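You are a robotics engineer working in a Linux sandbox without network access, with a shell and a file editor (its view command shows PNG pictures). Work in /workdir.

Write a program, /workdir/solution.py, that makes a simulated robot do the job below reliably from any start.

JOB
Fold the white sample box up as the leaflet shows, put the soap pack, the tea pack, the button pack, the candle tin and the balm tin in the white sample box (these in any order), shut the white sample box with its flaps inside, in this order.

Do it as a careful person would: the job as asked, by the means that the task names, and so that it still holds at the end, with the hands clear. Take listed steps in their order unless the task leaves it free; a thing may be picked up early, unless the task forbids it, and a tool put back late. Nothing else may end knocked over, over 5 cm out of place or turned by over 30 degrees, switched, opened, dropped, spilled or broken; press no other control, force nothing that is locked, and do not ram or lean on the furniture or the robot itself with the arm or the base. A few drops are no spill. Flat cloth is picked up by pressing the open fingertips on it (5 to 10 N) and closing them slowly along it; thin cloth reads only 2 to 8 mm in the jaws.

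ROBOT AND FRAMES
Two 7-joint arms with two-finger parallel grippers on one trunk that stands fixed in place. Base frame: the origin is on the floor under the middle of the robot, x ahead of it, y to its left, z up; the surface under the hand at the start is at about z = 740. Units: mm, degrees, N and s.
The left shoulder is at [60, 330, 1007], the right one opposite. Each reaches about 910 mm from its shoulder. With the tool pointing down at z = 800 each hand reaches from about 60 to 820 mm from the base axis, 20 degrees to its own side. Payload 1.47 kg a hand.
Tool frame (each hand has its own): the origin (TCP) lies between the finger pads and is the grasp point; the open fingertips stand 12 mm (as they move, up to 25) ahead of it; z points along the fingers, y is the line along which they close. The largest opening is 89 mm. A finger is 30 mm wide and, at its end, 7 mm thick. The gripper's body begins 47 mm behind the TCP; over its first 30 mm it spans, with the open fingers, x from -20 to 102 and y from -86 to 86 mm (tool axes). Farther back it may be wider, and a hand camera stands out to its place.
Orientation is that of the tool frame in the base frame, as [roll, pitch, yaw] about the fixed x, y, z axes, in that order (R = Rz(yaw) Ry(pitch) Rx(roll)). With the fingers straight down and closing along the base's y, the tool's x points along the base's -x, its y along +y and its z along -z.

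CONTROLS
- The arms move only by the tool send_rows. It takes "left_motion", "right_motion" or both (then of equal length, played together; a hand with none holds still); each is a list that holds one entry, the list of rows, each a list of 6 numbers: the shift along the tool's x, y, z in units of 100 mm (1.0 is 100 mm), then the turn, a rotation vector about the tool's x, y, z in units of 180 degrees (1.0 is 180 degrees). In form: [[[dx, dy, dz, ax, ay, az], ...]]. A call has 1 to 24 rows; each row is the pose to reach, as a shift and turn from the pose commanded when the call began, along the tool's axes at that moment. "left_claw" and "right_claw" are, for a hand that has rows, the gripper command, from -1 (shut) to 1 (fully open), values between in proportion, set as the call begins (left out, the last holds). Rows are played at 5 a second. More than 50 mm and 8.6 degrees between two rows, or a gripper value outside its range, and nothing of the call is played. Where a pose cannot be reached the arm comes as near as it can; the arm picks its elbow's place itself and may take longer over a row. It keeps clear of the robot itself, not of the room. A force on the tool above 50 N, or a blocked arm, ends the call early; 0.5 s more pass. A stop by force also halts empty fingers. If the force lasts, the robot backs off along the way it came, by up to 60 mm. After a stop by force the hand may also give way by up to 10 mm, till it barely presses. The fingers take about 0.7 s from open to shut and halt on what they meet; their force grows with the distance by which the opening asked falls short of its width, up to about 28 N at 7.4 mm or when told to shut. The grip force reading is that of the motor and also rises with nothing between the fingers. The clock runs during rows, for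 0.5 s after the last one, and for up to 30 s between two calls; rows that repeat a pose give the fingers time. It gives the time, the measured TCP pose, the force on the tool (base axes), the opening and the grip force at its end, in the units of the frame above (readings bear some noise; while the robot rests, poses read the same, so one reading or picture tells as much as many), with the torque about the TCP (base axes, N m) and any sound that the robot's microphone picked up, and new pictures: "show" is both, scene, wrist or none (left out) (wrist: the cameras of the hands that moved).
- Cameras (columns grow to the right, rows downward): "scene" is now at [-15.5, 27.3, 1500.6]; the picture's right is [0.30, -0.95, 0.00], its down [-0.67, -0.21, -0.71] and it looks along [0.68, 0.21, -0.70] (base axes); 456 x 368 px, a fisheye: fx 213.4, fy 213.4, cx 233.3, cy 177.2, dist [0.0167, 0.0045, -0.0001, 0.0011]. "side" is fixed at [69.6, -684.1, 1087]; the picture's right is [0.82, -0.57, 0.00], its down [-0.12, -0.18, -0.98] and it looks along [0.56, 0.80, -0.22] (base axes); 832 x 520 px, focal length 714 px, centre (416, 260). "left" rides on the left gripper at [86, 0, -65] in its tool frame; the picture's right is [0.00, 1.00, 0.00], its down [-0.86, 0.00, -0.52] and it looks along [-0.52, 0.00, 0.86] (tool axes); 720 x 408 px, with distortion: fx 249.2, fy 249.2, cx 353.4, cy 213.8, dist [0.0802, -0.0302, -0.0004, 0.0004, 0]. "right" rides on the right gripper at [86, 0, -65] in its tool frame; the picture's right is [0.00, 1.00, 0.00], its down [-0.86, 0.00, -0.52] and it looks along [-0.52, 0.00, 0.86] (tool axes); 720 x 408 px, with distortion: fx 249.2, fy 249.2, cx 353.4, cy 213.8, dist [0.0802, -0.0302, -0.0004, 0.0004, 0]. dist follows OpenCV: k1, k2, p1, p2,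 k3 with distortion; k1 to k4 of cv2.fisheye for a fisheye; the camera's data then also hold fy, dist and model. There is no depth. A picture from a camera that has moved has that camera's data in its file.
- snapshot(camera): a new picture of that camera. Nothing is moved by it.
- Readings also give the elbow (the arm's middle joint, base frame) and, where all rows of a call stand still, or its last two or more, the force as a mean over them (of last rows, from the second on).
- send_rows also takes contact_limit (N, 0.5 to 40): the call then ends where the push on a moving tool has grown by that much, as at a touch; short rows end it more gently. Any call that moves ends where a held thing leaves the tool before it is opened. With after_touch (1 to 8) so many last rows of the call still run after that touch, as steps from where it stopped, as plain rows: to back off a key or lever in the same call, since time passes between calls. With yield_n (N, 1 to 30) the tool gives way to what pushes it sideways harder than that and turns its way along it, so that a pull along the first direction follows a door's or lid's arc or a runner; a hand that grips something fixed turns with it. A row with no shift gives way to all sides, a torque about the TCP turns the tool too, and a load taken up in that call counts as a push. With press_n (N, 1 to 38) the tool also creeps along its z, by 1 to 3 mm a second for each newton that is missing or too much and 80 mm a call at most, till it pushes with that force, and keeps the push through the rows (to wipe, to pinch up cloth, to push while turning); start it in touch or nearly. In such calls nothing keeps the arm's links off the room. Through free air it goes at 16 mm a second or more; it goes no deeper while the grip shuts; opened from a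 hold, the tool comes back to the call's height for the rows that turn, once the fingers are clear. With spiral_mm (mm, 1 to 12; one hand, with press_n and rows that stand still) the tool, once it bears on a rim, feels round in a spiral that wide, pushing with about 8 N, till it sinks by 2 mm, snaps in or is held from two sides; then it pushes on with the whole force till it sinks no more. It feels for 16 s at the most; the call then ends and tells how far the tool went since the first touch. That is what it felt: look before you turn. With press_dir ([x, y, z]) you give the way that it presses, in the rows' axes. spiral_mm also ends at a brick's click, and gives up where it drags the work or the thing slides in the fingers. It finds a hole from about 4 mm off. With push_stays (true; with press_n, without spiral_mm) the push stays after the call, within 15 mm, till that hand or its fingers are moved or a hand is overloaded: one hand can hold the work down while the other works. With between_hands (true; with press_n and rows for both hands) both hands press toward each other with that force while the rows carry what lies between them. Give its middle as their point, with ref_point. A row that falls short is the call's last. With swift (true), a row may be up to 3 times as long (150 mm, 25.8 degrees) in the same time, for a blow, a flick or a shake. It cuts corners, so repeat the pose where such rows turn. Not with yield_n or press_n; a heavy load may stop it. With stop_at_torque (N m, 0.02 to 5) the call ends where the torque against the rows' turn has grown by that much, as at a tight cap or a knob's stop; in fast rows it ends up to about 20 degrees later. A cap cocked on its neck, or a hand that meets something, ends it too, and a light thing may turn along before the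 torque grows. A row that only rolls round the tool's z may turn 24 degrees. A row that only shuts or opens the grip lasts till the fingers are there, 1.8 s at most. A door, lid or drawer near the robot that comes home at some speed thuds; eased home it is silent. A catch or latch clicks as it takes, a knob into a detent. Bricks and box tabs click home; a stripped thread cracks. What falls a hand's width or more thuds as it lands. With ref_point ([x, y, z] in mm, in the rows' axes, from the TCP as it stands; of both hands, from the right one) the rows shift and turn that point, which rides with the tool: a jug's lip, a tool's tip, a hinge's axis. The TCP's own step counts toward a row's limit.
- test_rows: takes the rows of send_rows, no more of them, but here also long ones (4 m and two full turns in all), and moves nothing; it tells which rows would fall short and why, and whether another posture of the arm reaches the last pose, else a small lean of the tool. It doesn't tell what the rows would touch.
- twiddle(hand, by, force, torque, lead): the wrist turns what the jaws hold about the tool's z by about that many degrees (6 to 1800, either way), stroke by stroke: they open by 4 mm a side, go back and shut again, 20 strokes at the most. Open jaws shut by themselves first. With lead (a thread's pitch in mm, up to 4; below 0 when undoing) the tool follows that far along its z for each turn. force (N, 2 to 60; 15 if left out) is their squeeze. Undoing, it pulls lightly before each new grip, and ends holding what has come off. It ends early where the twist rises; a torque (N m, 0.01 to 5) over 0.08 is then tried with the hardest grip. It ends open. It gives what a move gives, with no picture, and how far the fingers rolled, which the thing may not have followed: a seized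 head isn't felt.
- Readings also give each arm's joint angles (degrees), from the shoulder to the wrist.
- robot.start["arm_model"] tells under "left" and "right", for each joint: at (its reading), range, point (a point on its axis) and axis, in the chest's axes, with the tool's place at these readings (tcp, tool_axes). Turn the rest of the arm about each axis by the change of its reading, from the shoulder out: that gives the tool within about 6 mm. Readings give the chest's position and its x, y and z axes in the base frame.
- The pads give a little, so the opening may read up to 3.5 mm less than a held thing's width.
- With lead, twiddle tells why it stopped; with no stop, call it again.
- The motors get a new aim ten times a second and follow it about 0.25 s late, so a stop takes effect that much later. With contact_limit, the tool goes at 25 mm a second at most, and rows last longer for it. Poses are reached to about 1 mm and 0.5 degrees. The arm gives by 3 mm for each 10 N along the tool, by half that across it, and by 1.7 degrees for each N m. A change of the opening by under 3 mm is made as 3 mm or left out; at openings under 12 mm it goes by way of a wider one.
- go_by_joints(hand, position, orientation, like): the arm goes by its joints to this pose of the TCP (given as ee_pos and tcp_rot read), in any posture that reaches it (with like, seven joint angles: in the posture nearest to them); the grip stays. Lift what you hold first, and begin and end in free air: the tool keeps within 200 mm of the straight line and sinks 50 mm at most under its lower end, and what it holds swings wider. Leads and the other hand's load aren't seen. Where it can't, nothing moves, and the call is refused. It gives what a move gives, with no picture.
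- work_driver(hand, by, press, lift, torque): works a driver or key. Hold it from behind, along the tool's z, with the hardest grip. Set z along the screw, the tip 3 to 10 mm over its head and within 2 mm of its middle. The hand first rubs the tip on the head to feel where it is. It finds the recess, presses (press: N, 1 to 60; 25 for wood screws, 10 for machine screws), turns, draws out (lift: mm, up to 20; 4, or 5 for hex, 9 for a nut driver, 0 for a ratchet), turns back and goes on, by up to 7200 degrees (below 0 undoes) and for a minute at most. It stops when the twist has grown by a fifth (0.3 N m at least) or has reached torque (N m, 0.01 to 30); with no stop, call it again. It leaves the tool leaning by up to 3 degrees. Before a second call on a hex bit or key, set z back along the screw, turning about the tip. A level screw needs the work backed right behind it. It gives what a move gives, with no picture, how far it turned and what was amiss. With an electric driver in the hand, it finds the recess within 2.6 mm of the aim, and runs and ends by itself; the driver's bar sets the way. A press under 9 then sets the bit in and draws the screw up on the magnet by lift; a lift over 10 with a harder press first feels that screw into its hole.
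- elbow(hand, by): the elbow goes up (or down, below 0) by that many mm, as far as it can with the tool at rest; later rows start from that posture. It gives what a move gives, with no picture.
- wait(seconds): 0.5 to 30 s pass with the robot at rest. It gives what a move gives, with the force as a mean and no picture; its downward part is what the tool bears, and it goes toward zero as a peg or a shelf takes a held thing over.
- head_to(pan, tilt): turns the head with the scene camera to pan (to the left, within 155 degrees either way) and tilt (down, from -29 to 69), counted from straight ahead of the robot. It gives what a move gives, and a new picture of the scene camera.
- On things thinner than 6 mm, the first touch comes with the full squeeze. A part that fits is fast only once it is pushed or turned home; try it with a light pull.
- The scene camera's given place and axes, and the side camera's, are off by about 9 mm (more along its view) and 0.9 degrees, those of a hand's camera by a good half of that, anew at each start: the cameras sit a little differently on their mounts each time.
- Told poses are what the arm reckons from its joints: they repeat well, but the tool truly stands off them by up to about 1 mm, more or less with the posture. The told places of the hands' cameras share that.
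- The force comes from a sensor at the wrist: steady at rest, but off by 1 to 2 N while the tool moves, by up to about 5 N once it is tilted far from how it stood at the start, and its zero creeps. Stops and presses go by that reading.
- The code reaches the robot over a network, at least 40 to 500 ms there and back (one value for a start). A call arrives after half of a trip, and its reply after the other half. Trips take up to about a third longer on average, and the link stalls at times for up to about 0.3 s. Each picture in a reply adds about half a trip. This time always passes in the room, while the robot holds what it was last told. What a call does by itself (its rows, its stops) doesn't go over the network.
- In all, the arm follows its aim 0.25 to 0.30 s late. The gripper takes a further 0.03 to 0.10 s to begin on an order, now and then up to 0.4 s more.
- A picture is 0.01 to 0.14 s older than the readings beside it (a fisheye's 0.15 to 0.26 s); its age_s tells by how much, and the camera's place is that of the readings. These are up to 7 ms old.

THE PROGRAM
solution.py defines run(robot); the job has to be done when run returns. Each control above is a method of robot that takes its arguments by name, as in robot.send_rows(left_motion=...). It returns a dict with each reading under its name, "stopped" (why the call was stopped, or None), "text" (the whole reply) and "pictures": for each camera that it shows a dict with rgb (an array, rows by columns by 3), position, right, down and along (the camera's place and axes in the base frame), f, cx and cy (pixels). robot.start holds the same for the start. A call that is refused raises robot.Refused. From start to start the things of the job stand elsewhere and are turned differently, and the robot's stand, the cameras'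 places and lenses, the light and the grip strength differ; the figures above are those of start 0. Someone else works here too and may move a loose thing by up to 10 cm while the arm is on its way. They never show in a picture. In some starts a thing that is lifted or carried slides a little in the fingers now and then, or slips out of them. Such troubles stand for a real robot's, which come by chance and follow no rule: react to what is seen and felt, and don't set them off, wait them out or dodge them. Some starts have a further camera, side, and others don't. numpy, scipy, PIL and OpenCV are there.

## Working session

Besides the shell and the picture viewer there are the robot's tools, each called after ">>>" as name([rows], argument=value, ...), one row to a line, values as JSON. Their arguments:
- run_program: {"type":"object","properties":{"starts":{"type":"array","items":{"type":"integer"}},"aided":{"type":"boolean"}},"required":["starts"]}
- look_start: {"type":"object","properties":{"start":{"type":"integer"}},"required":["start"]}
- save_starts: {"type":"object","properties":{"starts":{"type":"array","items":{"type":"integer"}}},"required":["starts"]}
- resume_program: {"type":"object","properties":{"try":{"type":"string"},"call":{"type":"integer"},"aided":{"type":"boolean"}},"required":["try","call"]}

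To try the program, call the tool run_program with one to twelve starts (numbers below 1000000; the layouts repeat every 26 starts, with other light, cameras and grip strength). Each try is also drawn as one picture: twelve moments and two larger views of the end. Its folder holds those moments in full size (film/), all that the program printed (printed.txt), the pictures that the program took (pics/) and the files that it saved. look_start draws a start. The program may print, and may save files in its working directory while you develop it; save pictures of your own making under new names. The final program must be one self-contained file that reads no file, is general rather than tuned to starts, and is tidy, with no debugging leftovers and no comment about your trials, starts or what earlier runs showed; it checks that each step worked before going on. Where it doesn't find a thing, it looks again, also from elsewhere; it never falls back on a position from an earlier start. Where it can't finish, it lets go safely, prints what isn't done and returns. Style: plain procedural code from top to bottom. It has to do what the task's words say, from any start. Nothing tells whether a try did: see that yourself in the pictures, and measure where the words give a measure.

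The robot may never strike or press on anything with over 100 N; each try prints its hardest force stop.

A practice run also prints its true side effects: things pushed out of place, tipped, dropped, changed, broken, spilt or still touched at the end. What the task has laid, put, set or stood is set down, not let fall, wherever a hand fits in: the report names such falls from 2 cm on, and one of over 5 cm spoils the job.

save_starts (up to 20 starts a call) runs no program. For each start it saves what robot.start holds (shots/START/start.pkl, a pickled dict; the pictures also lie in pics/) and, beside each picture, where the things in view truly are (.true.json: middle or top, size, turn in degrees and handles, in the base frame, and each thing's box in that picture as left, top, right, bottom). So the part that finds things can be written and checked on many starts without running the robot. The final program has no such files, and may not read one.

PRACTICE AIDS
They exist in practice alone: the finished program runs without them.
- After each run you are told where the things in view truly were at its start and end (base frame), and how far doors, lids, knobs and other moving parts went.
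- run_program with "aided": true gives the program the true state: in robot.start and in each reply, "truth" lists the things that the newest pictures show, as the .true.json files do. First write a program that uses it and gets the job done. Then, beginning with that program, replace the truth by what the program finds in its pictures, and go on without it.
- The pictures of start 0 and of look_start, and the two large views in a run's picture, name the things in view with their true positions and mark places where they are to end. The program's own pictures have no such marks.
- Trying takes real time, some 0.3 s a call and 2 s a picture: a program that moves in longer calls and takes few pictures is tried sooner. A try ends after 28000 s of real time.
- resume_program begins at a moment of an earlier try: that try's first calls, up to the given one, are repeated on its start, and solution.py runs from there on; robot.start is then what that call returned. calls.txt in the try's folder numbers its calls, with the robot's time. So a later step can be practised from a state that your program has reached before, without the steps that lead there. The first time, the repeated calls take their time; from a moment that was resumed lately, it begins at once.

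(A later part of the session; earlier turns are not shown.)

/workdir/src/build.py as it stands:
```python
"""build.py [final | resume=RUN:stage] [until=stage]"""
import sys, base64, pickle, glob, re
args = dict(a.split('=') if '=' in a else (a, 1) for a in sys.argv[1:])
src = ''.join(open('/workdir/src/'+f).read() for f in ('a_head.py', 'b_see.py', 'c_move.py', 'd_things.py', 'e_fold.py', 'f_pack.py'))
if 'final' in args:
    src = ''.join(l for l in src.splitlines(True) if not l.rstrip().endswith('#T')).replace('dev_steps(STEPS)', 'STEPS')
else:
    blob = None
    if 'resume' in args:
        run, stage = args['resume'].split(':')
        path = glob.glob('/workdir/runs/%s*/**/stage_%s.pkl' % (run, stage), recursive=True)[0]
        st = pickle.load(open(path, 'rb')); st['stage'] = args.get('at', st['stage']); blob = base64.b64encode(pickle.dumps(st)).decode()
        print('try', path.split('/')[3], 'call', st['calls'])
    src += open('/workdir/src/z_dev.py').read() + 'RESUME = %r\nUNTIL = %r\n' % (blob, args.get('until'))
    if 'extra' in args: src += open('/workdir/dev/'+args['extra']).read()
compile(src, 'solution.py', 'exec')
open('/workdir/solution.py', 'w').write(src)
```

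View /workdir/v/m.png

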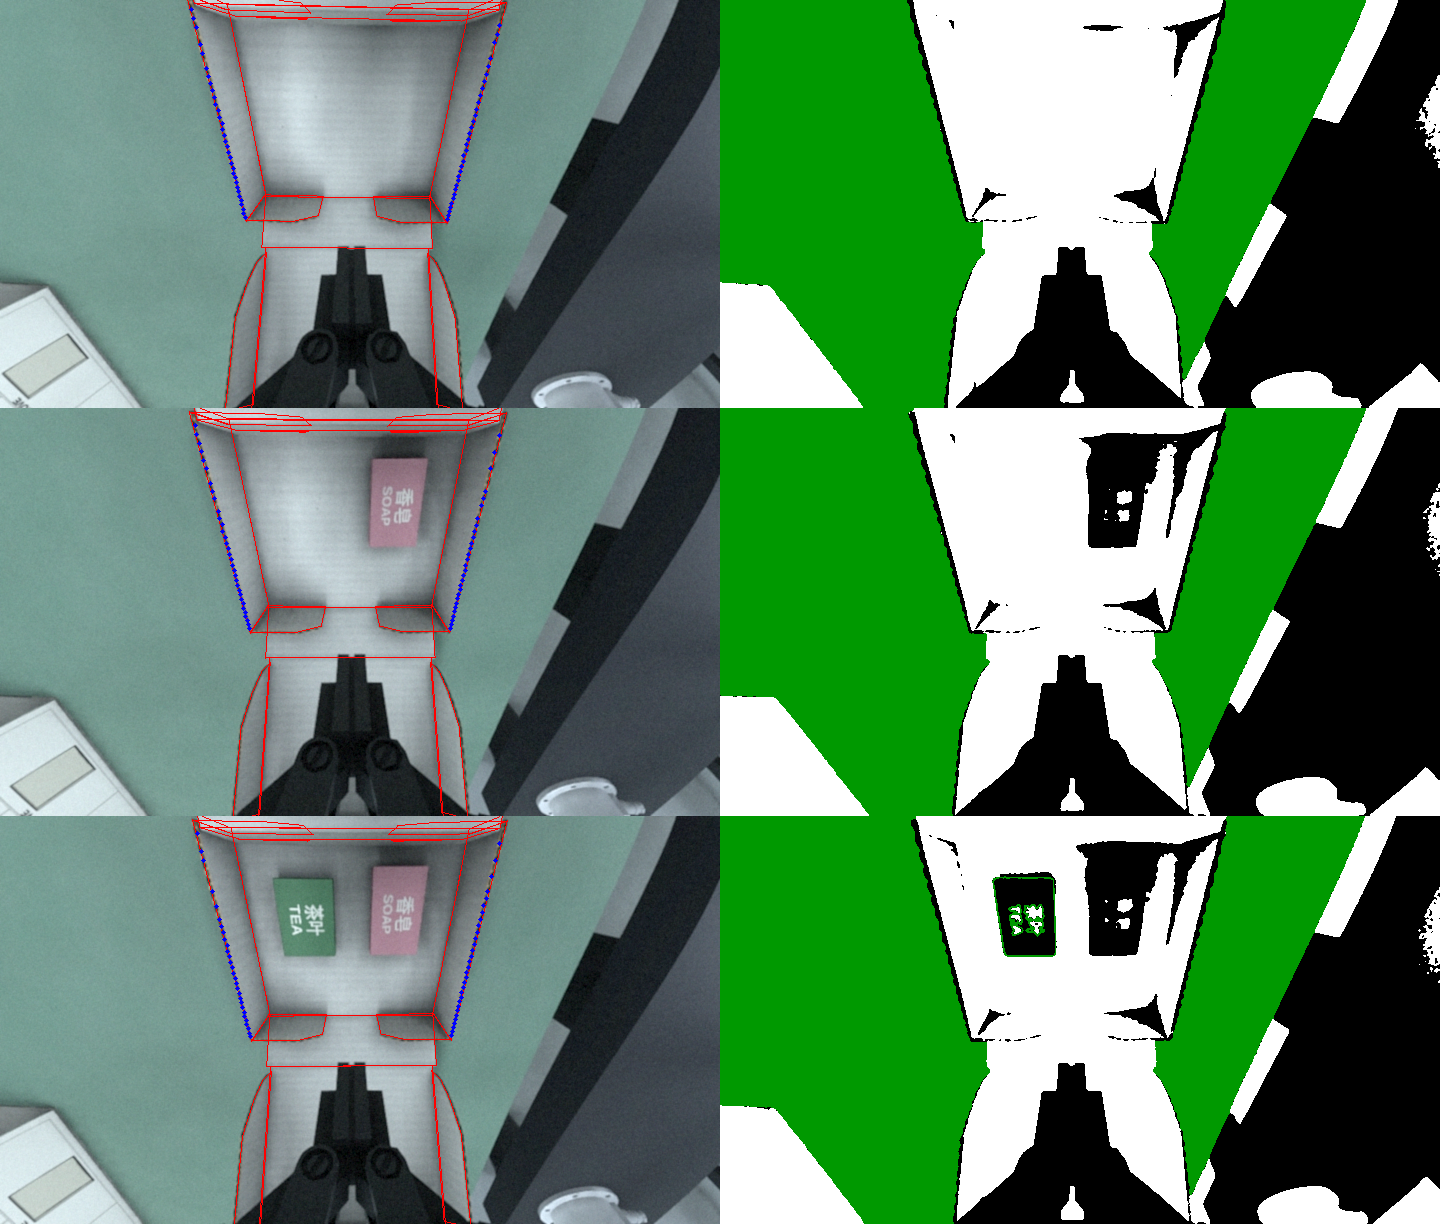

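```bash
cd /workdir; wc -l src/*.py build.py; cat src/a_head.py src/b_see.py
```

```text
  103 src/a_head.py
  258 src/b_see.py
   17 src/build.py
  229 src/c_move.py
  204 src/d_things.py
  405 src/e_fold.py
  130 src/f_pack.py
   66 src/z_dev.py
 1412 total
"""Fold the sample box, pack the five things into it and shut it.

Units are mm, degrees and N. The box frame has its origin on the table under the middle of the box's
floor, +y toward the lid and +z up.
"""
import cv2
import numpy as np
from scipy.optimize import least_squares
from scipy.spatial.transform import Rotation

L, R = 'left', 'right'
UP = np.array([0.0, 0.0, 1.0])
CARD = 2.6
BASE = (0, 0, 0)

# Points of the shut fingertips in the tool frame: the middle, the edge away from the camera, the edge under it.
TIP, TOE, HEEL = (0, 0, 24.6), (-15, 0, 24.6), (15, 0, 24.6)

# The things to pack: length, width, height; colour as log(red/green), log(blue/green) less the table's;
# place in the box and the way that the thing's length lies there.
THINGS = {
    'soap pack': dict(size=(62, 40, 18), tint=(0.58, 0.19), place=(-37, -23), lies=90),
    'tea pack': dict(size=(56, 44, 18), tint=(-0.27, -0.24), place=(35, -23), lies=90),
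    'button pack': dict(size=(50, 36, 17), tint=(-0.20, 0.56), place=(-1, -22), lies=0),
    'candle tin': dict(size=(45, 45, 18), tint=(0.45, -0.80), place=(-33, 37), lies=90),
    'balm tin': dict(size=(45, 45, 18), tint=(1.10, 0.05), place=(33, 37), lies=90),
}
CARD_TINT = (0.24, 0.10)


def both_sides(points):
    return points + [(-x, y) for x, y in reversed(points)]


# The panels as they lie flat: parent, a point of the hinge, the way the panel leads from it, outline.
PANELS = {
    'floor': (None, (0, 0), 0, both_sides([(86.5, -76.5), (86.5, 76.5)])),
    'front': ('floor', (0, -76.5), -90, both_sides([(87, -129.7), (87, -76.5)])),
    'rim': ('front', (0, -129.7), -90, both_sides([(84, -136.4), (84, -129.7)])),
    'inner': ('rim', (0, -136.4), -90, both_sides([(81, -186), (84, -136.4)])),
    'back': ('floor', (0, 76.5), 90, both_sides([(87, 76.5), (87, 129.6)])),
    'lid': ('back', (0, 129.6), 90, both_sides([(83, 129.6), (83, 272.7)])),
    'flap': ('lid', (0, 272.7), 90, both_sides([(78, 272.7), (66, 319)])),
}
for sx in (-1, 1):
    PANELS['side', sx] = ('floor', (86.5 * sx, 0), 90 - 90 * sx,
                          [(x * sx, y) for x, y in ((86.5, -73.2), (139.8, -73.2), (139.8, 73.2), (86.5, 73.2))])
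    PANELS['wing', sx] = ('lid', (82 * sx, 215), 90 - 90 * sx,
                          [(x * sx, y) for x, y in ((82, 134.5), (100, 143.5), (114, 160), (127.8, 186),
                                                    (127.8, 249.5), (82, 267.5))])
    for sy in (-1, 1):
        PANELS['ear', sx, sy] = (('side', sx), (113 * sx, 73.2 * sy), 90 * sy,
                                 [(x * sx, y * sy + 0.5) for x, y in ((89, 73.2), (138, 73.2), (138, 113),
                                                                      (128, 133), (89, 133))])
    PANELS['tab', sx] = ('inner', (0, -186), -90,
                         [(x * sx, y) for x, y in ((30, -186), (66, -186), (64, -189), (32, -189))])

# The flat blank's corners, and the middle of its weight.
FLAT = np.array([(x, y, 0) for panel in PANELS.values() for x, y in panel[3]])
BALANCE = np.array([0.0, 60.0, 0.0])

S = {}


class Trouble(Exception):
    """A step could not be done."""


# ---------------------------------------------------------------- geometry

def about(axis, degrees):
    axis = np.array(axis, float)
    return Rotation.from_rotvec(axis / np.linalg.norm(axis) * np.radians(degrees)).as_matrix()


def toward(heading):
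    return np.array([np.cos(np.radians(heading)), np.sin(np.radians(heading)), 0.0])


def wrapped(degrees, period=360):
    return (degrees + period / 2) % period - period / 2


def placed(points, where):
    """Points given in the frame of a thing that stands at where = (x, y, yaw), in the base frame."""
    return np.asarray(points, float) @ about(UP, where[2]).T + [where[0], where[1], S['table']]


def panel_frames(folds):
    """For each panel the turn and shift that take it from lying flat to its place in the box frame."""
    frames = {}
    for name, (parent, hinge, out, _) in PANELS.items():
        turn, shift = frames.get(parent, (np.eye(3), np.zeros(3)))
        fold = about(np.cross(toward(out), UP), folds.get(name, 0))
        hinge = np.array([*hinge, CARD / 2])
        frames[name] = turn @ fold, shift + turn @ (hinge - fold @ hinge)
    return frames


def panel_corners(name, frames, height=CARD / 2):
    turn, shift = frames[name]
    return np.array([(x, y, height) for x, y in PANELS[name][3]]) @ turn.T + shift


# ---------------------------------------------------------------- pictures

def project(pic, points, correction=None):
    """Pixels of base-frame points. The correction is the camera's true shift and turn in its own axes."""
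    correction = S['mount'][pic['camera']] if correction is None else correction
    axes = np.array([pic['right'], pic['down'], pic['along']], float).T
    seen = (np.asarray(points, float) - pic['position']) @ axes - correction[:3]
    seen = seen @ Rotation.from_rotvec(np.radians(correction[3:])).as_matrix()
    x, y, z = seen[..., 0], seen[..., 1], seen[..., 2]
    k = list(pic.get('dist', [])) + [0.0] * 5
    if pic.get('model') == 'fisheye':
        radius = np.hypot(x, y) + 1e-9
        t = np.arctan2(radius, z)
        t = t * (1 + k[0] * t ** 2 + k[1] * t ** 4 + k[2] * t ** 6 + k[3] * t ** 8)
        u, v = x / radius * t, y / radius * t
    else:
        u, v = x / np.maximum(z, 1), y / np.maximum(z, 1)
        r2 = np.minimum(u * u + v * v, 3)
        gain = 1 + k[0] * r2 + k[1] * r2 ** 2 + k[4] * r2 ** 3
        u, v = (u * gain + 2 * k[2] * u * v + k[3] * (r2 + 2 * u * u),
                v * gain + 2 * k[3] * u * v + k[2] * (r2 + 2 * v * v))
    pixels = np.stack([pic['cx'] + pic['f'] * u, pic['cy'] + pic.get('fy', pic['f']) * v], -1)
    return np.clip(pixels, -5000, 5000)


def sample(image, pixels):
    """The image's values at an array of pixels; zero outside it."""
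    grid = np.asarray(pixels, np.float32)
    rows = grid if grid.ndim == 3 else grid[None]
    values = cv2.remap(image, rows[..., 0].copy(), rows[..., 1].copy(), cv2.INTER_LINEAR)
    return values if grid.ndim == 3 else values[0]


def sorted_colours(pic, camera):
    """The picture with maps of its tint, of the green table and of white card added."""
    rgb = cv2.GaussianBlur(np.asarray(pic['rgb'], np.float32), (0, 0), 0.9) + 2
    logs = np.log(rgb)
    tint, light = logs[..., [0, 2]] - logs[..., 1:2], logs[..., 1]
    green = (tint[..., 0] < -0.18) & (np.abs(tint[..., 1] + 0.08) < 0.13) & (light > 3)
    table_tint = np.median(tint[green], axis=0) if green.mean() > 0.02 else np.array([-0.31, -0.08])
    light = light - (np.median(light[green]) if green.mean() > 0.02 else 4.2)
    tint = tint - table_tint
    table = (np.linalg.norm(tint, axis=-1) < 0.13) & (light > -0.9)
    card = (np.linalg.norm(tint - CARD_TINT, axis=-1) < 0.13) & (light > -0.6)
    whiteness = rgb[..., 0] - np.exp(table_tint[0]) * rgb[..., 1]
    return dict(pic, camera=camera, position=np.array(pic['position'], float), tint=tint, light=light,
                table=table.astype(np.float32), card=card.astype(np.float32),
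                whiteness=whiteness.astype(np.float32))


def table_grid(step):
    xs, ys = np.arange(100, 1000, step), np.arange(-750, 800, step)
    return np.stack(np.meshgrid(xs, ys, [S['table']], indexing='ij'), -1)[:, :, 0]


def box_mask(pic, where, folds):
    frames = panel_frames(folds)
    mask = np.zeros(pic['table'].shape, np.uint8)
    for name in PANELS:
        corners = np.vstack([panel_corners(name, frames, height) for height in (0, CARD)])
        pixels = project(pic, placed(corners, where))
        cv2.fillConvexPoly(mask, cv2.convexHull(np.round(pixels * 8).astype(np.int32)), 1, shift=3)
    return mask.astype(np.float32)


def box_edges(pic, where, folds, names, reach):
    """Where the picture shows the named panels' outline against the table, within reach pixels.

    Gives the outline's points in the box frame, the pixels found for them, the outline's normals in the
    picture, and the number of points whose edge is not hidden by something else.
    """
    frames = panel_frames(folds)
    eye = about(UP, -where[2]) @ (pic['position'] - placed([0, 0, 0], where))
    points, alongs, middles = [], [], []
    for name in names:
        corners, face = panel_corners(name, frames), frames[name][0] @ UP
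        middle = corners.mean(axis=0)
        for a, b in zip(corners, np.roll(corners, 1, axis=0)):
            length = np.linalg.norm(b - a)
            along = (b - a) / length
            outward = np.cross(along, face) * np.sign(np.cross(along, face) @ (a - middle))
            for s in np.arange(4, length - 3, 4):
                point = a + along * s
                points.append(point - face * CARD / 2 * np.sign((eye - point) @ face * ((eye - point) @ outward)))
                alongs.append(along)
                middles.append(middle)
    points = np.array(points)
    pixels, ahead, inside = (project(pic, placed(p, where)) for p in (points, points + alongs, middles))
    normals = (ahead - pixels)[:, ::-1] * [1, -1]
    normals /= np.linalg.norm(normals, axis=1, keepdims=True) + 1e-9
    normals *= np.sign(np.sum(normals * (pixels - inside), axis=1, keepdims=True))
    mask = box_mask(pic, where, folds)
    height, width = mask.shape
    free = np.all([sample(mask, pixels + normals * d) < 0.3 for d in (2.5, 5)], axis=0)
    free &= np.all((pixels > 6) & (pixels < [width - 7, height - 7]), axis=1)
    if not free.any():
        return np.zeros((0, 3)), np.zeros((0, 2)), np.zeros((0, 2)), 0
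    points, pixels, normals = points[free], pixels[free], normals[free]
    steps = np.arange(-reach - 3, reach + 3.1, 0.5)
    lines = pixels[:, None] + normals[:, None] * steps[None, :, None]
    white, table, card = (sample(pic[key], lines) for key in ('whiteness', 'table', 'card'))
    drop = white[:, 4:-8] - white[:, 8:-4]
    drop = np.maximum(drop, 0) * (card[:, :-12] > 0.5) * (table[:, 12:] > 0.5)
    peak = np.argmax(drop, axis=1)[:, None]
    weights = np.maximum(drop - 0.5 * drop.max(axis=1, keepdims=True), 0)
    weights *= np.abs(np.arange(drop.shape[1]) - peak) <= 4
    found = weights.sum(axis=1) > 0
    offsets = (weights @ steps[6:-6])[found] / weights.sum(axis=1)[found]
    in_view = np.mean(table + card, axis=1) > 0.7
    return points[found], pixels[found] + normals[found] * offsets[:, None], normals[found], int(np.sum(in_view | found))


def softened(misses, scale):
    """Misses scaled down so that outliers count for little in a sum of squares."""
    return np.sign(misses) * scale * np.sqrt(np.log1p((misses / scale) ** 2))


def fit_box(pics, where, folds, names, cameras=(), reaches=(14, 6, 3)):
    """Refine the box's place, and the mounts of the named cameras. Also gives the share of edges that fit."""
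    where = np.array(where, float)
    for reach in reaches:
        edges = [box_edges(pic, where, folds, names, reach) for pic in pics]
        if sum(len(edge[0]) for edge in edges) < 25:
            return where, 0.0

        def misses(values):
            mounts = dict(S['mount'], **{c: values[3 + 6 * i:9 + 6 * i] for i, c in enumerate(cameras)})
            off = np.concatenate([
                np.sum((project(pic, placed(points, values), mounts[pic['camera']]) - pixels) * normals, axis=1)
                for pic, (points, pixels, normals, _) in zip(pics, edges)])
            priors = [mounts[c] / [4, 4, 4, 0.5, 0.5, 0.5] for c in cameras]
            return np.concatenate([softened(off, reach / 4), *priors, (values[:3] - where) * 0.02])

        fit = least_squares(misses, np.concatenate([where] + [S['mount'][c] for c in cameras]), max_nfev=25)
        where = fit.x[:3]
        for i, camera in enumerate(cameras):
            S['mount'][camera] = fit.x[3 + 6 * i:9 + 6 * i]
    count = sum(len(edge[0]) for edge in edges)
    return where, float(np.sum(np.abs(fit.fun[:count]) < softened(2.8, reach / 4)) / sum(edge[3] for edge in edges))


def search_box(pics, folds):
    """The box's rough place, from its footprint among the white patches on the table."""
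    step = 6
    grid = table_grid(step) + UP * CARD
    card, table = (np.max([sample(pic[key], project(pic, grid)) for pic in pics], axis=0) for key in ('card', 'table'))
    card = np.where(table > 0.5, 0, card)
    card, table = (np.pad(image, 40).astype(np.float32) for image in (card, table))
    frames = panel_frames(folds)
    best = (-np.inf, None)
    for yaw in range(-180, 180, 4):
        shape = np.zeros((121, 121), np.uint8)
        for name in PANELS:
            corners = panel_corners(name, frames) @ about(UP, yaw).T
            cv2.fillConvexPoly(shape, np.round(corners[:, 1::-1] / step + 60).astype(np.int32), 1)
        ring = (cv2.dilate(shape, np.ones((9, 9), np.uint8)) - shape).astype(np.float32)
        score = (cv2.matchTemplate(card - 3 * table, shape.astype(np.float32), cv2.TM_CCORR)
                 + cv2.matchTemplate(2 * table - card, ring, cv2.TM_CCORR))
        i, j = np.unravel_index(np.argmax(score), score.shape)
        if score[i, j] > best[0]:
            best = (score[i, j], (grid[0, 0, 0] + (i + 20) * step, grid[0, 0, 1] + (j + 20) * step, yaw))
    return np.array(best[1], float)


def seen_fold(pics, name, angles):
    """The one of these angles of a panel that best explains the pictures; the first where they tell nothing."""
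    scores = np.zeros(len(angles))
    scores[0] = 150
    ground = table_grid(10)
    ground = ground[(ground[..., 0] > S['near'] + 15) & (ground[..., 0] < 700) & (np.abs(ground[..., 1]) < 480)]
    for pic in pics:
        ahead = ground[(ground - pic['position']) @ pic['along'] > 0.55 * np.linalg.norm(ground - pic['position'], axis=1)]
        on_table = cv2.fillConvexPoly(np.zeros_like(pic['card']), cv2.convexHull(np.int32(project(pic, ahead))), 1)
        evidence = pic['card'] * on_table - pic['table'] * (pic['card'] == 0)
        scores += [np.sum(box_mask(pic, S['box'], {**S['folds'], name: angle}) * evidence) for angle in angles]
    trace('  seen', name, scores - scores.max())  #T
    return angles[int(np.argmax(scores))]


def thing_corners(name):
    length, width, height = THINGS[name]['size']
    if length == width:
        ring = np.array([toward(a)[:2] for a in range(0, 360, 15)]) * width / 2
    else:
        ring = np.array([(-1, -1), (1, -1), (1, 1), (-1, 1)]) * [length / 2, width / 2]
    return np.array([(x, y, z) for z in (0, height) for x, y in ring])


def thing_patches(pic, name, grid):
    """The outlines, in cells of the grid, of the patches that have the thing's colour; the largest first."""
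    pixels = project(pic, grid)
    tint, lit = sample(pic['tint'], pixels), sample(pic['light'], pixels) > -1.3
    own = np.array(THINGS[name]['tint'])
    depth = tint @ own / (own @ own)
    astray = np.linalg.norm(tint - depth[..., None] * own, axis=-1)
    mask = lit & (depth > 0.52) & (astray < 0.1 + 0.2 * depth * np.linalg.norm(own))
    mask = cv2.morphologyEx(mask.astype(np.uint8), cv2.MORPH_OPEN, np.ones((2, 2), np.uint8))
    patches = []
    for outline in cv2.findContours(mask, cv2.RETR_EXTERNAL, cv2.CHAIN_APPROX_NONE)[0]:
        if len(outline) > 15:
            inside = cv2.drawContours(np.zeros_like(mask), [outline], 0, 1, -1) & mask
            if 0.7 < np.percentile(depth[inside > 0], 75) < (1.25 if name == 'soap pack' else 2):
                patches.append(outline)
    return sorted(patches, key=cv2.contourArea, reverse=True)


def fit_thing(pic, name, near, lift=0.0):
    """The place of a thing near a point, lift above the table, and the share of its outline that fits."""
    length, width, height = THINGS[name]['size']
    top = S['table'] + lift + height
    cells = np.arange(-80, 80, 0.8)
    grid = np.stack(np.meshgrid(near[0] + cells, near[1] + cells, [top], indexing='ij'), -1)[:, :, 0]
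    patches = thing_patches(pic, name, grid)
    if not patches or cv2.contourArea(cv2.convexHull(patches[0])) * 0.64 < 0.3 * length * width:
        return None, 0.0
    rim = grid[patches[0][:, 0, 1], patches[0][:, 0, 0]]
    middle = (rim.max(axis=0) + rim.min(axis=0)) / 2
    slack = max(2.5, 2 * np.linalg.norm(middle - pic['position']) / pic['f'])
    beyond = rim + 2 * slack * (rim - middle) / np.linalg.norm(rim - middle, axis=1, keepdims=True)
    rim = rim[sample(pic['table'] + pic['card'], project(pic, beyond)) > 0.5][::3, :2]
    if len(rim) < 12:
        return None, 0.0

    def outline(where):
        rays = placed(thing_corners(name) + UP * lift, where) - pic['position']
        flat = (pic['position'] + rays * ((top - pic['position'][2]) / rays[:, 2:]))[:, :2]
        return flat[cv2.convexHull(np.float32(flat), returnPoints=False)[:, 0]]

    def misses(where):
        corners = outline(where)
        normals = (np.roll(corners, -1, axis=0) - corners)[:, ::-1] * [1, -1]
        normals /= np.linalg.norm(normals, axis=1, keepdims=True)
        return np.max(rim @ normals.T - np.sum(corners * normals, axis=1), axis=1)

    fits = [least_squares(misses, [middle[0], middle[1], yaw], loss='cauchy', f_scale=1.5, max_nfev=25)
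            for yaw in ([0] if length == width else range(0, 180, 30))]
    fit = min(fits, key=lambda f: f.cost)
    whole = cv2.arcLength(np.float32(outline(fit.x)), True) / 2.65
    return fit.x, min(1.0, np.sum(np.abs(fit.fun) < slack) / whole)


def find_thing(pics, name):
    """The place of a thing that lies on the table or in the box, from the picture that shows it best; or None."""
    length, width, height = THINGS[name]['size']
    grid = table_grid(3) + UP * height
    best = (0.0, None)
    for pic in pics:
        patches = [p for p in thing_patches(pic, name, grid)
                   if 0.25 < cv2.contourArea(cv2.convexHull(p)) * 9 / (length * width) < 3]
        for patch in patches[:3]:
            near = grid[patch[:, 0, 1], patch[:, 0, 0]].mean(axis=0)
            where, share = fit_thing(pic, name, near)
            score = share / np.linalg.norm(near - pic['position'])
            if share > 0.4 and score > best[0]:
                best = (score, where)
    return best[1]
wc: build.py: No such file or directory
```

```bash
cd /workdir; cat src/c_move.py src/d_things.py
```

```text
# ---------------------------------------------------------------- the arms

def act(control, **arguments):
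    S['last'] = getattr(S['robot'], control)(**arguments)
    S['clicks'] += sum(line.count('click') for line in S['last']['text'].splitlines() if line.startswith('heard'))
    return S['last']


def look(*cameras):
    return [sorted_colours(S['robot'].snapshot(camera=camera)['pictures'][camera], camera) for camera in cameras]


def tool(point, heading, lean=0, tip=TIP, lean_to=None, frame=None):
    """The pose that puts a point of the fingertips on a point of the box frame (or another frame).

    The hand's camera stands toward heading, and the hand leans that way, or toward lean_to.
    """
    frame = S['box'] if frame is None else frame
    tilt = about(toward(90 + (heading if lean_to is None else lean_to)), lean)
    turn = about(UP, frame[2]) @ tilt @ about(UP, heading) @ np.diag([1.0, -1.0, -1.0])
    return placed(point, frame) - turn @ tip, turn


def open_tip(opening):
    """The point between the fingertips, which draw back as the jaws open."""
    return 0, 0, np.interp(opening, [0, 21.6, 44.8, 67, 88.8], [24.6, 25.3, 23.7, 19.5, 12.6])


def shifted(pose, shift):
    return pose[0] + about(UP, S['box'][2]) @ np.array(shift, float), pose[1]


def reading(hand):
    last = S['last']
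    return np.array(last[hand + '_ee_pos']), Rotation.from_euler('xyz', last[hand + '_tcp_rot'], True).as_matrix()


def fingertip(hand, tip=TIP):
    """Where a point of the fingertips is, in the box frame."""
    position, turn = reading(hand)
    return about(UP, -S['box'][2]) @ (position + turn @ tip - placed([0, 0, 0], S['box']))


def force(hand):
    return about(UP, -S['box'][2]) @ np.array(S['last'][hand + '_force'])


def opening(hand):
    return S['last'][hand + '_gripper_width']


def arm_chain(hand, joints):
    """The tool's pose, and the joints' points and axes, at these joint angles."""
    model = S['robot'].start['arm_model'][hand]
    turn, shift = np.array(S['last']['chest axes'], float).T, np.array(S['last']['chest position'], float)
    points, axes = [], []
    for point, axis, change in zip(np.array(model['point']), model['axis'], np.subtract(joints, model['at'])):
        points.append(turn @ point + shift)
        axes.append(turn @ axis)
        joint = about(axis, change)
        turn, shift = turn @ joint, shift + turn @ (point - joint @ point)
    return (turn @ model['tcp'] + shift, turn @ np.transpose(model['tool_axes'])), np.array(points), np.array(axes)


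def shoulder(hand):
    return arm_chain(hand, S['last'][hand + '_joint angles'])[1][0]


def bearing(hand, point):
    """The direction from the hand's shoulder to a point."""
    away = point[:2] - shoulder(hand)[:2]
    return np.degrees(np.arctan2(away[1], away[0]))


def apart(a, b):
    return np.linalg.norm(a[0] - b[0]), np.degrees(Rotation.from_matrix(a[1].T @ b[1]).magnitude())


def posture(hand, pose):
    """Joint angles for a pose, with the elbow high and the joints off their limits; None if out of reach."""
    low, high = np.array(S['robot'].start['arm_model'][hand]['range']).T
    middle, half = (low + high) / 2, (high - low) / 2
    best = (-np.inf, None)
    for roll in (-120, 0, 120):
        joints = np.array([20 if hand == L else -20, 10, 0, 90, 0, 75, roll], float)
        for step in range(60):
            now, points, axes = arm_chain(hand, joints)
            miss = np.r_[(pose[0] - now[0]) / 300, Rotation.from_matrix(pose[1] @ now[1].T).as_rotvec()]
            jacobian = np.vstack([np.cross(axes, now[0] - points).T / 300, axes.T])
            inverse = jacobian.T @ np.linalg.inv(jacobian @ jacobian.T + 1e-4 * np.eye(6))
            wish = -3 * ((joints - middle) / half) ** 7
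            wish[:3] += np.cross(axes[:3], points[3] - points[:3])[:, 2] / 300
            change = inverse @ miss + (np.eye(7) - inverse @ jacobian) @ wish * (0.15 if step < 50 else 0)
            change *= min(1, 0.35 / (np.abs(change).max() + 1e-9))
            joints = np.clip(joints + np.degrees(change), low + 1, high - 1)
        score = min(np.min(half - np.abs(joints - middle)), 35) + points[3, 2] / 20
        if max(apart(now, pose)) < 1 and score > best[0]:
            best = (score, joints)
    return best[1]


def give(hand):
    """How far the tool yields, in mm for each newton on it: mostly at the shoulder, elbow and wrist."""
    pose, points, axes = arm_chain(hand, S['last'][hand + '_joint angles'])
    jacobian = np.cross(axes, pose[0] - points).T
    return jacobian @ np.diag([1.7, 1.03, 0, 1.08, 0.27, 1.28, 0]) @ jacobian.T * 1e-6 + np.eye(3) / 4


def unloaded(hand):
    """Where the hand would stand without the force on it."""
    position, turn = reading(hand)
    load = np.array(S['last'][hand + '_force'])
    return (position - give(hand) @ load if np.linalg.norm(load) > 1.5 else position), turn


def aim(hand):
    """The pose that the hand is commanded to."""
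    if hand in S['aim'] and np.linalg.norm(force(hand)) > 1.5:
        return S['aim'][hand]
    return unloaded(hand)


def between(a, b, share):
    turn = Rotation.from_matrix(a[1].T @ b[1]).as_rotvec()
    return a[0] + (b[0] - a[0]) * share, a[1] @ Rotation.from_rotvec(turn * share).as_matrix()


def as_row(start, pose):
    shift, turn = start[1].T @ (pose[0] - start[0]), Rotation.from_matrix(start[1].T @ pose[1]).as_rotvec()
    return np.r_[shift / 100, turn / np.pi].tolist()


def move_hands(paths, step=40, jaws=None, **options):
    """Take the hands through their lists of poses together. Gives why they were stopped, or None."""
    rows = {hand: [aim(hand)] for hand in paths}
    for poses in zip(*paths.values()):
        gaps = [apart(rows[hand][-1], pose) for hand, pose in zip(paths, poses)]
        count = max(1, *(int(np.ceil(max(length / step, angle / 7.5))) for length, angle in gaps))
        for hand, pose in zip(paths, poses):
            rows[hand] += [between(rows[hand][-1], pose, (i + 1) / count) for i in range(count)]
    if 'press_n' not in options and 'contact_limit' not in options:
        rows = {hand: poses + poses[-1:] for hand, poses in rows.items()}
    trace_gap(rows)  #T
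    total = len(next(iter(rows.values()))) - 1
    chunk = int(np.ceil(total / np.ceil(total / 22)))
    for first in range(0, total, chunk):
        for hand in paths:
            options[hand + '_motion'] = [[as_row(rows[hand][first], pose) for pose in rows[hand][first + 1:][:chunk]]]
            S['aim'].pop(hand, None)
            if jaws is not None:
                options[hand + '_claw'] = float(np.clip(jaws / 44.4 - 1, -1, 1))
        stopped = act('send_rows', **options)['stopped']
        if stopped:
            trace_stop(stopped)  #T
            return stopped
    for hand in paths:
        goal = rows[hand][-1]
        S['aim'][hand] = (unloaded(hand)[0], goal[1]) if 'press_n' in options else goal
        length, angle = apart(unloaded(hand), S['aim'][hand])
        trace_miss(hand, length, angle, options)  #T
        if 'out of reach' in S['last']['text'] and (length > 12 or angle > 6):
            raise Trouble(f'the {hand} hand cannot get where it has to')
    return None


def move(hand, *poses, **options):
    return move_hands({hand: poses}, **options)


def make_good(hand, pose):
    """Make up for what the arm has yielded on its way to a pose."""
    position, turn = aim(hand)
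    move(hand, (position + np.clip(pose[0] - reading(hand)[0], -10, 10), turn), step=4)


def set_jaws(hand, width):
    for _ in range(2):
        if not move(hand, *[aim(hand)] * 2, jaws=width):
            return


def rise(hand, height, **options):
    move(hand, shifted(aim(hand), UP * max(0, height - fingertip(hand)[2])), **options)


def travel(hand, pose):
    """Go through free air to a pose, and take a good posture on the way."""
    joints = posture(hand, pose)
    if joints is None:
        raise Trouble(f'the {hand} hand cannot reach that far')
    rise(hand, 140)
    angles = Rotation.from_matrix(pose[1]).as_euler('xyz', degrees=True)
    try:
        act('go_by_joints', hand=hand, position=pose[0].tolist(), orientation=angles.tolist(), like=joints.tolist())
        S['aim'][hand] = pose
    except S['robot'].Refused:
        print('refused', hand)  #T
        move(hand, pose)


def hover(hand, pose):
    """Go to a pose in free air: straight where the wrist has room to turn, else by the joints."""
    now = reading(hand)
    rolls = [wrapped(np.degrees(np.arctan2(turn[1, 0], turn[0, 0])) - bearing(hand, position))
             for position, turn in (now, pose)]
    if max(np.abs(rolls)) > 140 or abs(rolls[1] - rolls[0]) > 120:
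        travel(hand, pose)
    else:
        move(hand, pose)


def press(hand, poses, newtons, direction, **options):
    """Go through poses while pressing along a direction of the box frame."""
    along = aim(hand)[1].T @ about(UP, S['box'][2]) @ np.array(direction, float)
    return move(hand, *poses, press_n=float(newtons), press_dir=along.tolist(), **options)


def lean_on(hand, newtons, direction, rows=5, **options):
    press(hand, [aim(hand)] * rows, newtons, direction, **options)


def pin(hand, newtons):
    """Press straight down on what lies just under the fingertips, and keep pressing."""
    lean_on(hand, 3, -UP, 4, push_stays=True)
    straight = about(UP, -S['box'][2]) @ give(hand) @ -UP
    straight /= np.linalg.norm(straight)
    lean_on(hand, newtons * -straight[2], straight, 6, push_stays=True)


# ---------------------------------------------------------------- looking round

def stand_by(hand):
    """Raise a hand to its own side of the table, from where its camera sees all of it."""
    side = 1 if hand == L else -1
    travel(hand, tool((520, 50 + 350 * side, 260), 90 * side, frame=BASE))


def feel_table():
    """Touch a bare spot of the table to learn its height."""
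    grid = table_grid(6)
    bare = np.max([sample(pic['table'], project(pic, grid)) for pic in look(R, 'scene')], axis=0) > 0.5
    room = np.minimum(cv2.distanceTransform(bare.astype(np.uint8), cv2.DIST_L2, 3) * 6, 90)
    score = room * 10 - np.linalg.norm(grid[..., :2] - [480, -330], axis=-1)
    spot = grid[np.unravel_index(np.argmax(score), score.shape)]
    move(R, tool((spot[0], spot[1], 25), -90, frame=BASE), jaws=0)
    if not move(R, tool((spot[0], spot[1], -25), -90, frame=BASE), contact_limit=2):
        raise Trouble('the table is not where it should be')
    lean_on(R, 3, -UP)
    S['table'] += fingertip(R)[2]
    stand_by(R)


def survey_table(pics):
    """Find the table's near edge, its right edge, and what stands at its back."""
    grid = table_grid(6)
    xs, ys = grid[:, 0, 0], grid[0, :, 1]
    bare = np.max([sample(pic['table'], project(pic, grid)) for pic in pics], axis=0) > 0.5
    S['near'] = xs[np.argmax(bare[:, np.abs(ys) < 420].mean(axis=1) > 0.35)]
    S['right'] = ys[np.argmax(bare[(xs > 350) & (xs < 700)].mean(axis=0) > 0.5)]
    seen = np.max([sample(np.maximum(pic['table'], box_mask(pic, S['box'], {})), project(pic, grid)) for pic in pics], 0)
    taken = cv2.morphologyEx((seen < 0.5).astype(np.uint8), cv2.MORPH_OPEN, np.ones((15, 15), np.uint8))
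    taken[xs < 550] = 0
    S['room'] = cv2.distanceTransform(1 - taken, cv2.DIST_L2, 3) * 6


def room_at(points):
    """How far points are from whatever stands at the back of the table."""
    return sample(S['room'], (points[..., ::-1] - [-750, 100]) / 6)


def measure_box(*cameras):
    """Measure the box's place by its flat and firm panels; look for it from above if it is not there."""
    frames = panel_frames(S['folds'])
    names = [name for name in PANELS if frames[name][0][2, 2] > 0.999 or name in S['firm']]
    pics = look(*cameras)
    where, share = fit_box(pics, S['box'], S['folds'], names)
    if share < 0.6:
        trace('lost', where, share)  #T
        where, share = fit_box(pics, search_box(pics, S['folds']), S['folds'], names, reaches=(14, 10, 6, 3))
    if share < 0.6:
        stand_by(R)
        stand_by(L)
        pics = look(L, R)
        rough = search_box(pics + look('scene'), S['folds'])
        where, share = fit_box(pics, rough, S['folds'], names, reaches=(14, 10, 6, 3))
    trace_box(where, share)  #T
    if share < 0.35:
        raise Trouble('the box is not to be seen')
    S['box'] = np.array([where[0], where[1], wrapped(where[2])])
    return pics


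def locate(name):
    """Look for a thing from the side, then with the other cameras, then from over the table."""
    stand_by(R)
    where = find_thing(look(R), name)
    if where is None:
        where = find_thing(look(L, 'scene'), name)
    for x, y, heading in ((640, -150, -90), (420, -420, 0), (560, -20, -45), (420, -200, -90)):
        if where is None:
            travel(R, tool((x, y, 300), heading, frame=BASE))
            where = find_thing(look(R, 'scene'), name)
    if where is None:
        raise Trouble(f'the {name} is not to be seen')
    S['things'][name] = where


# ---------------------------------------------------------------- handling the things

def grasp_pose(where, heading, lean, width, lift=0.0):
    """The pose in which the jaws hold a thing of this width that stands lift above the table at where."""
    point = np.array([where[0], where[1], 5 + lift]) - toward(heading) * (15 - lean / 5)
    return tool(point, heading, -lean, tip=np.add(open_tip(width), (-15, 0, 0)), frame=BASE)


def choose_grasp(name, wanted=None):
    """The merit, hand, heading, lean and width of the grasp that takes a thing with most room for the fingers.

    With a wanted heading, the right hand takes the thing across its width and as near to that heading as it can.
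    """
    where = S['things'][name]
    length, width, _ = THINGS[name]['size']
    others = [placed(thing_corners(other), at) for other, at in S['things'].items() if other != name]
    if S['firm']:
        others += [placed([(sx * x, sy * y, 0) for x, y in wall], S['box']) for sx, sy in ((1, 1), (-1, -1))
                   for wall in (((77, -80), (95, -80), (95, 80), (77, 80)), ((-90, 62), (90, 62), (90, 85), (-90, 85)))]
    others = [cv2.convexHull(np.float32(other[:, :2])) for other in others]
    choices = []
    for hand in (R, L) if wanted is None else (R,):
        distance, ahead = np.linalg.norm(where[:2] - shoulder(hand)[:2]), bearing(hand, where)
        for turn in range(0, 360, 15 if length == width else 90 if wanted is None else 180):
            off = wrapped(where[2] + turn - ahead)
            heading, across = ahead + off, length if turn % 180 else width
            fingers = [where[:2] + (toward(heading) * a + toward(heading + 90) * b * (across / 2 + 22))[:2]
                       for a in (-15, 0, 15) for b in (-1, 1)]
            room = min(-cv2.pointPolygonTest(other, tuple(finger), True) for finger in fingers for other in others)
            awkward = abs(off if wanted is None else heading - wanted) / 10 + across - width + 60 * (hand == L)
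            for lean in (0, 15, 30, 40, 50):
                gain = 275 * toward(lean)[1] * toward(off)[0] - 135 * (1 - toward(lean)[0]) + lean / 2
                if abs(off) <= (125 if lean == 0 else 60) and distance < 712 + gain:
                    choices.append((6 * min(room, 10) - lean - awkward, hand, heading, lean, across))
    for merit, hand, heading, lean, across in sorted(choices, reverse=True)[:12]:
        if posture(hand, grasp_pose(where[:2] + toward(heading)[:2] * 6, heading, lean, across)) is not None:
            return merit, hand, heading, lean, across
    raise Trouble(f'the {name} lies out of reach')


def pick_up(name, wanted=None):
    """Take a thing and lift it a little. Gives the hand, heading, lean and width of the grasp; None if it missed."""
    _, hand, heading, lean, width = choose_grasp(name, wanted)
    was = S['things'][name]
    position, turn = grasp_pose(was, heading, lean, width)
    travel(hand, (position - turn[:, 2] * 80 + UP * 60, turn))
    move(hand, (position - turn[:, 2] * 70, turn), jaws=width + 20)
    where, share = fit_thing(look(hand)[0], name, was)
    trace_thing(name, where, share, hand, heading, lean, width)  #T
    if share < 0.4:
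        return None
    S['things'][name] = where
    turned = wrapped(where[2] - was[2], 180) if THINGS[name]['size'][0] > THINGS[name]['size'][1] else 0
    if np.linalg.norm(where[:2] - was[:2]) > 25 or abs(turned) > 25:
        return pick_up(name, wanted)
    heading += turned
    position, turn = grasp_pose(where, heading, lean, width)
    move(hand, (position - turn[:, 2] * 50, turn), (position - turn[:, 2] * 22, turn))
    if not move(hand, (position, turn), contact_limit=4):
        set_jaws(hand, 0)
        trace('held', opening(hand))  #T
        if abs(opening(hand) - width + 1) < 4 and not move(hand, grasp_pose(where, heading, lean, width, 30)):
            return hand, heading, lean, width
        set_jaws(hand, width + 20)
    rise(hand, 80)
    return None


def still_held(hand, width):
    return abs(opening(hand) - width + 1) < 6


def set_down(hand, pose, width):
    """Lower what is held from just over a pose till it stands, and let go. Gives how far above the pose it stood."""
    move(hand, shifted(pose, -8 * UP), contact_limit=2)
    height = reading(hand)[0][2] - pose[0][2]
    set_jaws(hand, width + 7)
    return height


def free_spot(hand, name):
    """A place for a thing, clear of the others, off the ground that folding needs and near the right arm."""
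    xs, ys = ((400, 500, 600, 690), (-300, -400)) if hand == R else ((560, 640), (-110, -30, 50))
    others = [at[:2] for other, at in S['things'].items() if other != name]
    spots = [np.array([x + dx, max(y, S['right'] + 55)]) for x in xs for y in ys for dx in (0, -30)]
    outline = cv2.convexHull(np.float32(placed(FLAT, S['box'])[:, :2]))

    def merit(spot):
        room = min(np.linalg.norm(spot - other) for other in others)
        return 10 * min(room, 60 - cv2.pointPolygonTest(outline, tuple(map(float, spot)), True), 98) + spot[0] / 10

    return max(spots, key=merit)


def in_the_way(name):
    where = S['things'][name]
    return where[1] > -270 or not 300 < np.linalg.norm(where[:2] - shoulder(R)[:2]) < 690


def clear_the_ground():
    """Set the five things aside, where the right hand can take them from straight above."""
    for _ in range(16):
        names = [name for name in THINGS if in_the_way(name)]
        if not names:
            return
        name = max(names, key=lambda n: choose_grasp(n)[0])
        grasp = pick_up(name)
        if grasp:
            hand, heading, lean, width = grasp
            was, spot = S['things'][name], free_spot(hand, name)
            swing = bearing(hand, spot) - bearing(hand, was)
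            heading += swing
            move(hand, grasp_pose(spot, heading, lean, width, 30), grasp_pose(spot, heading, lean, width, 10), step=30)
            if still_held(hand, width):
                height = set_down(hand, grasp_pose(spot, heading, lean, width), width)
                trace('parked', name, spot, height)  #T
                S['things'][name] = np.array([spot[0], spot[1], was[2] + swing])
                rise(hand, 80)
                if hand == L:
                    stand_by(L)
                continue
        stand_by(L)
        locate(name)
    raise Trouble('the things could not be set aside')
```

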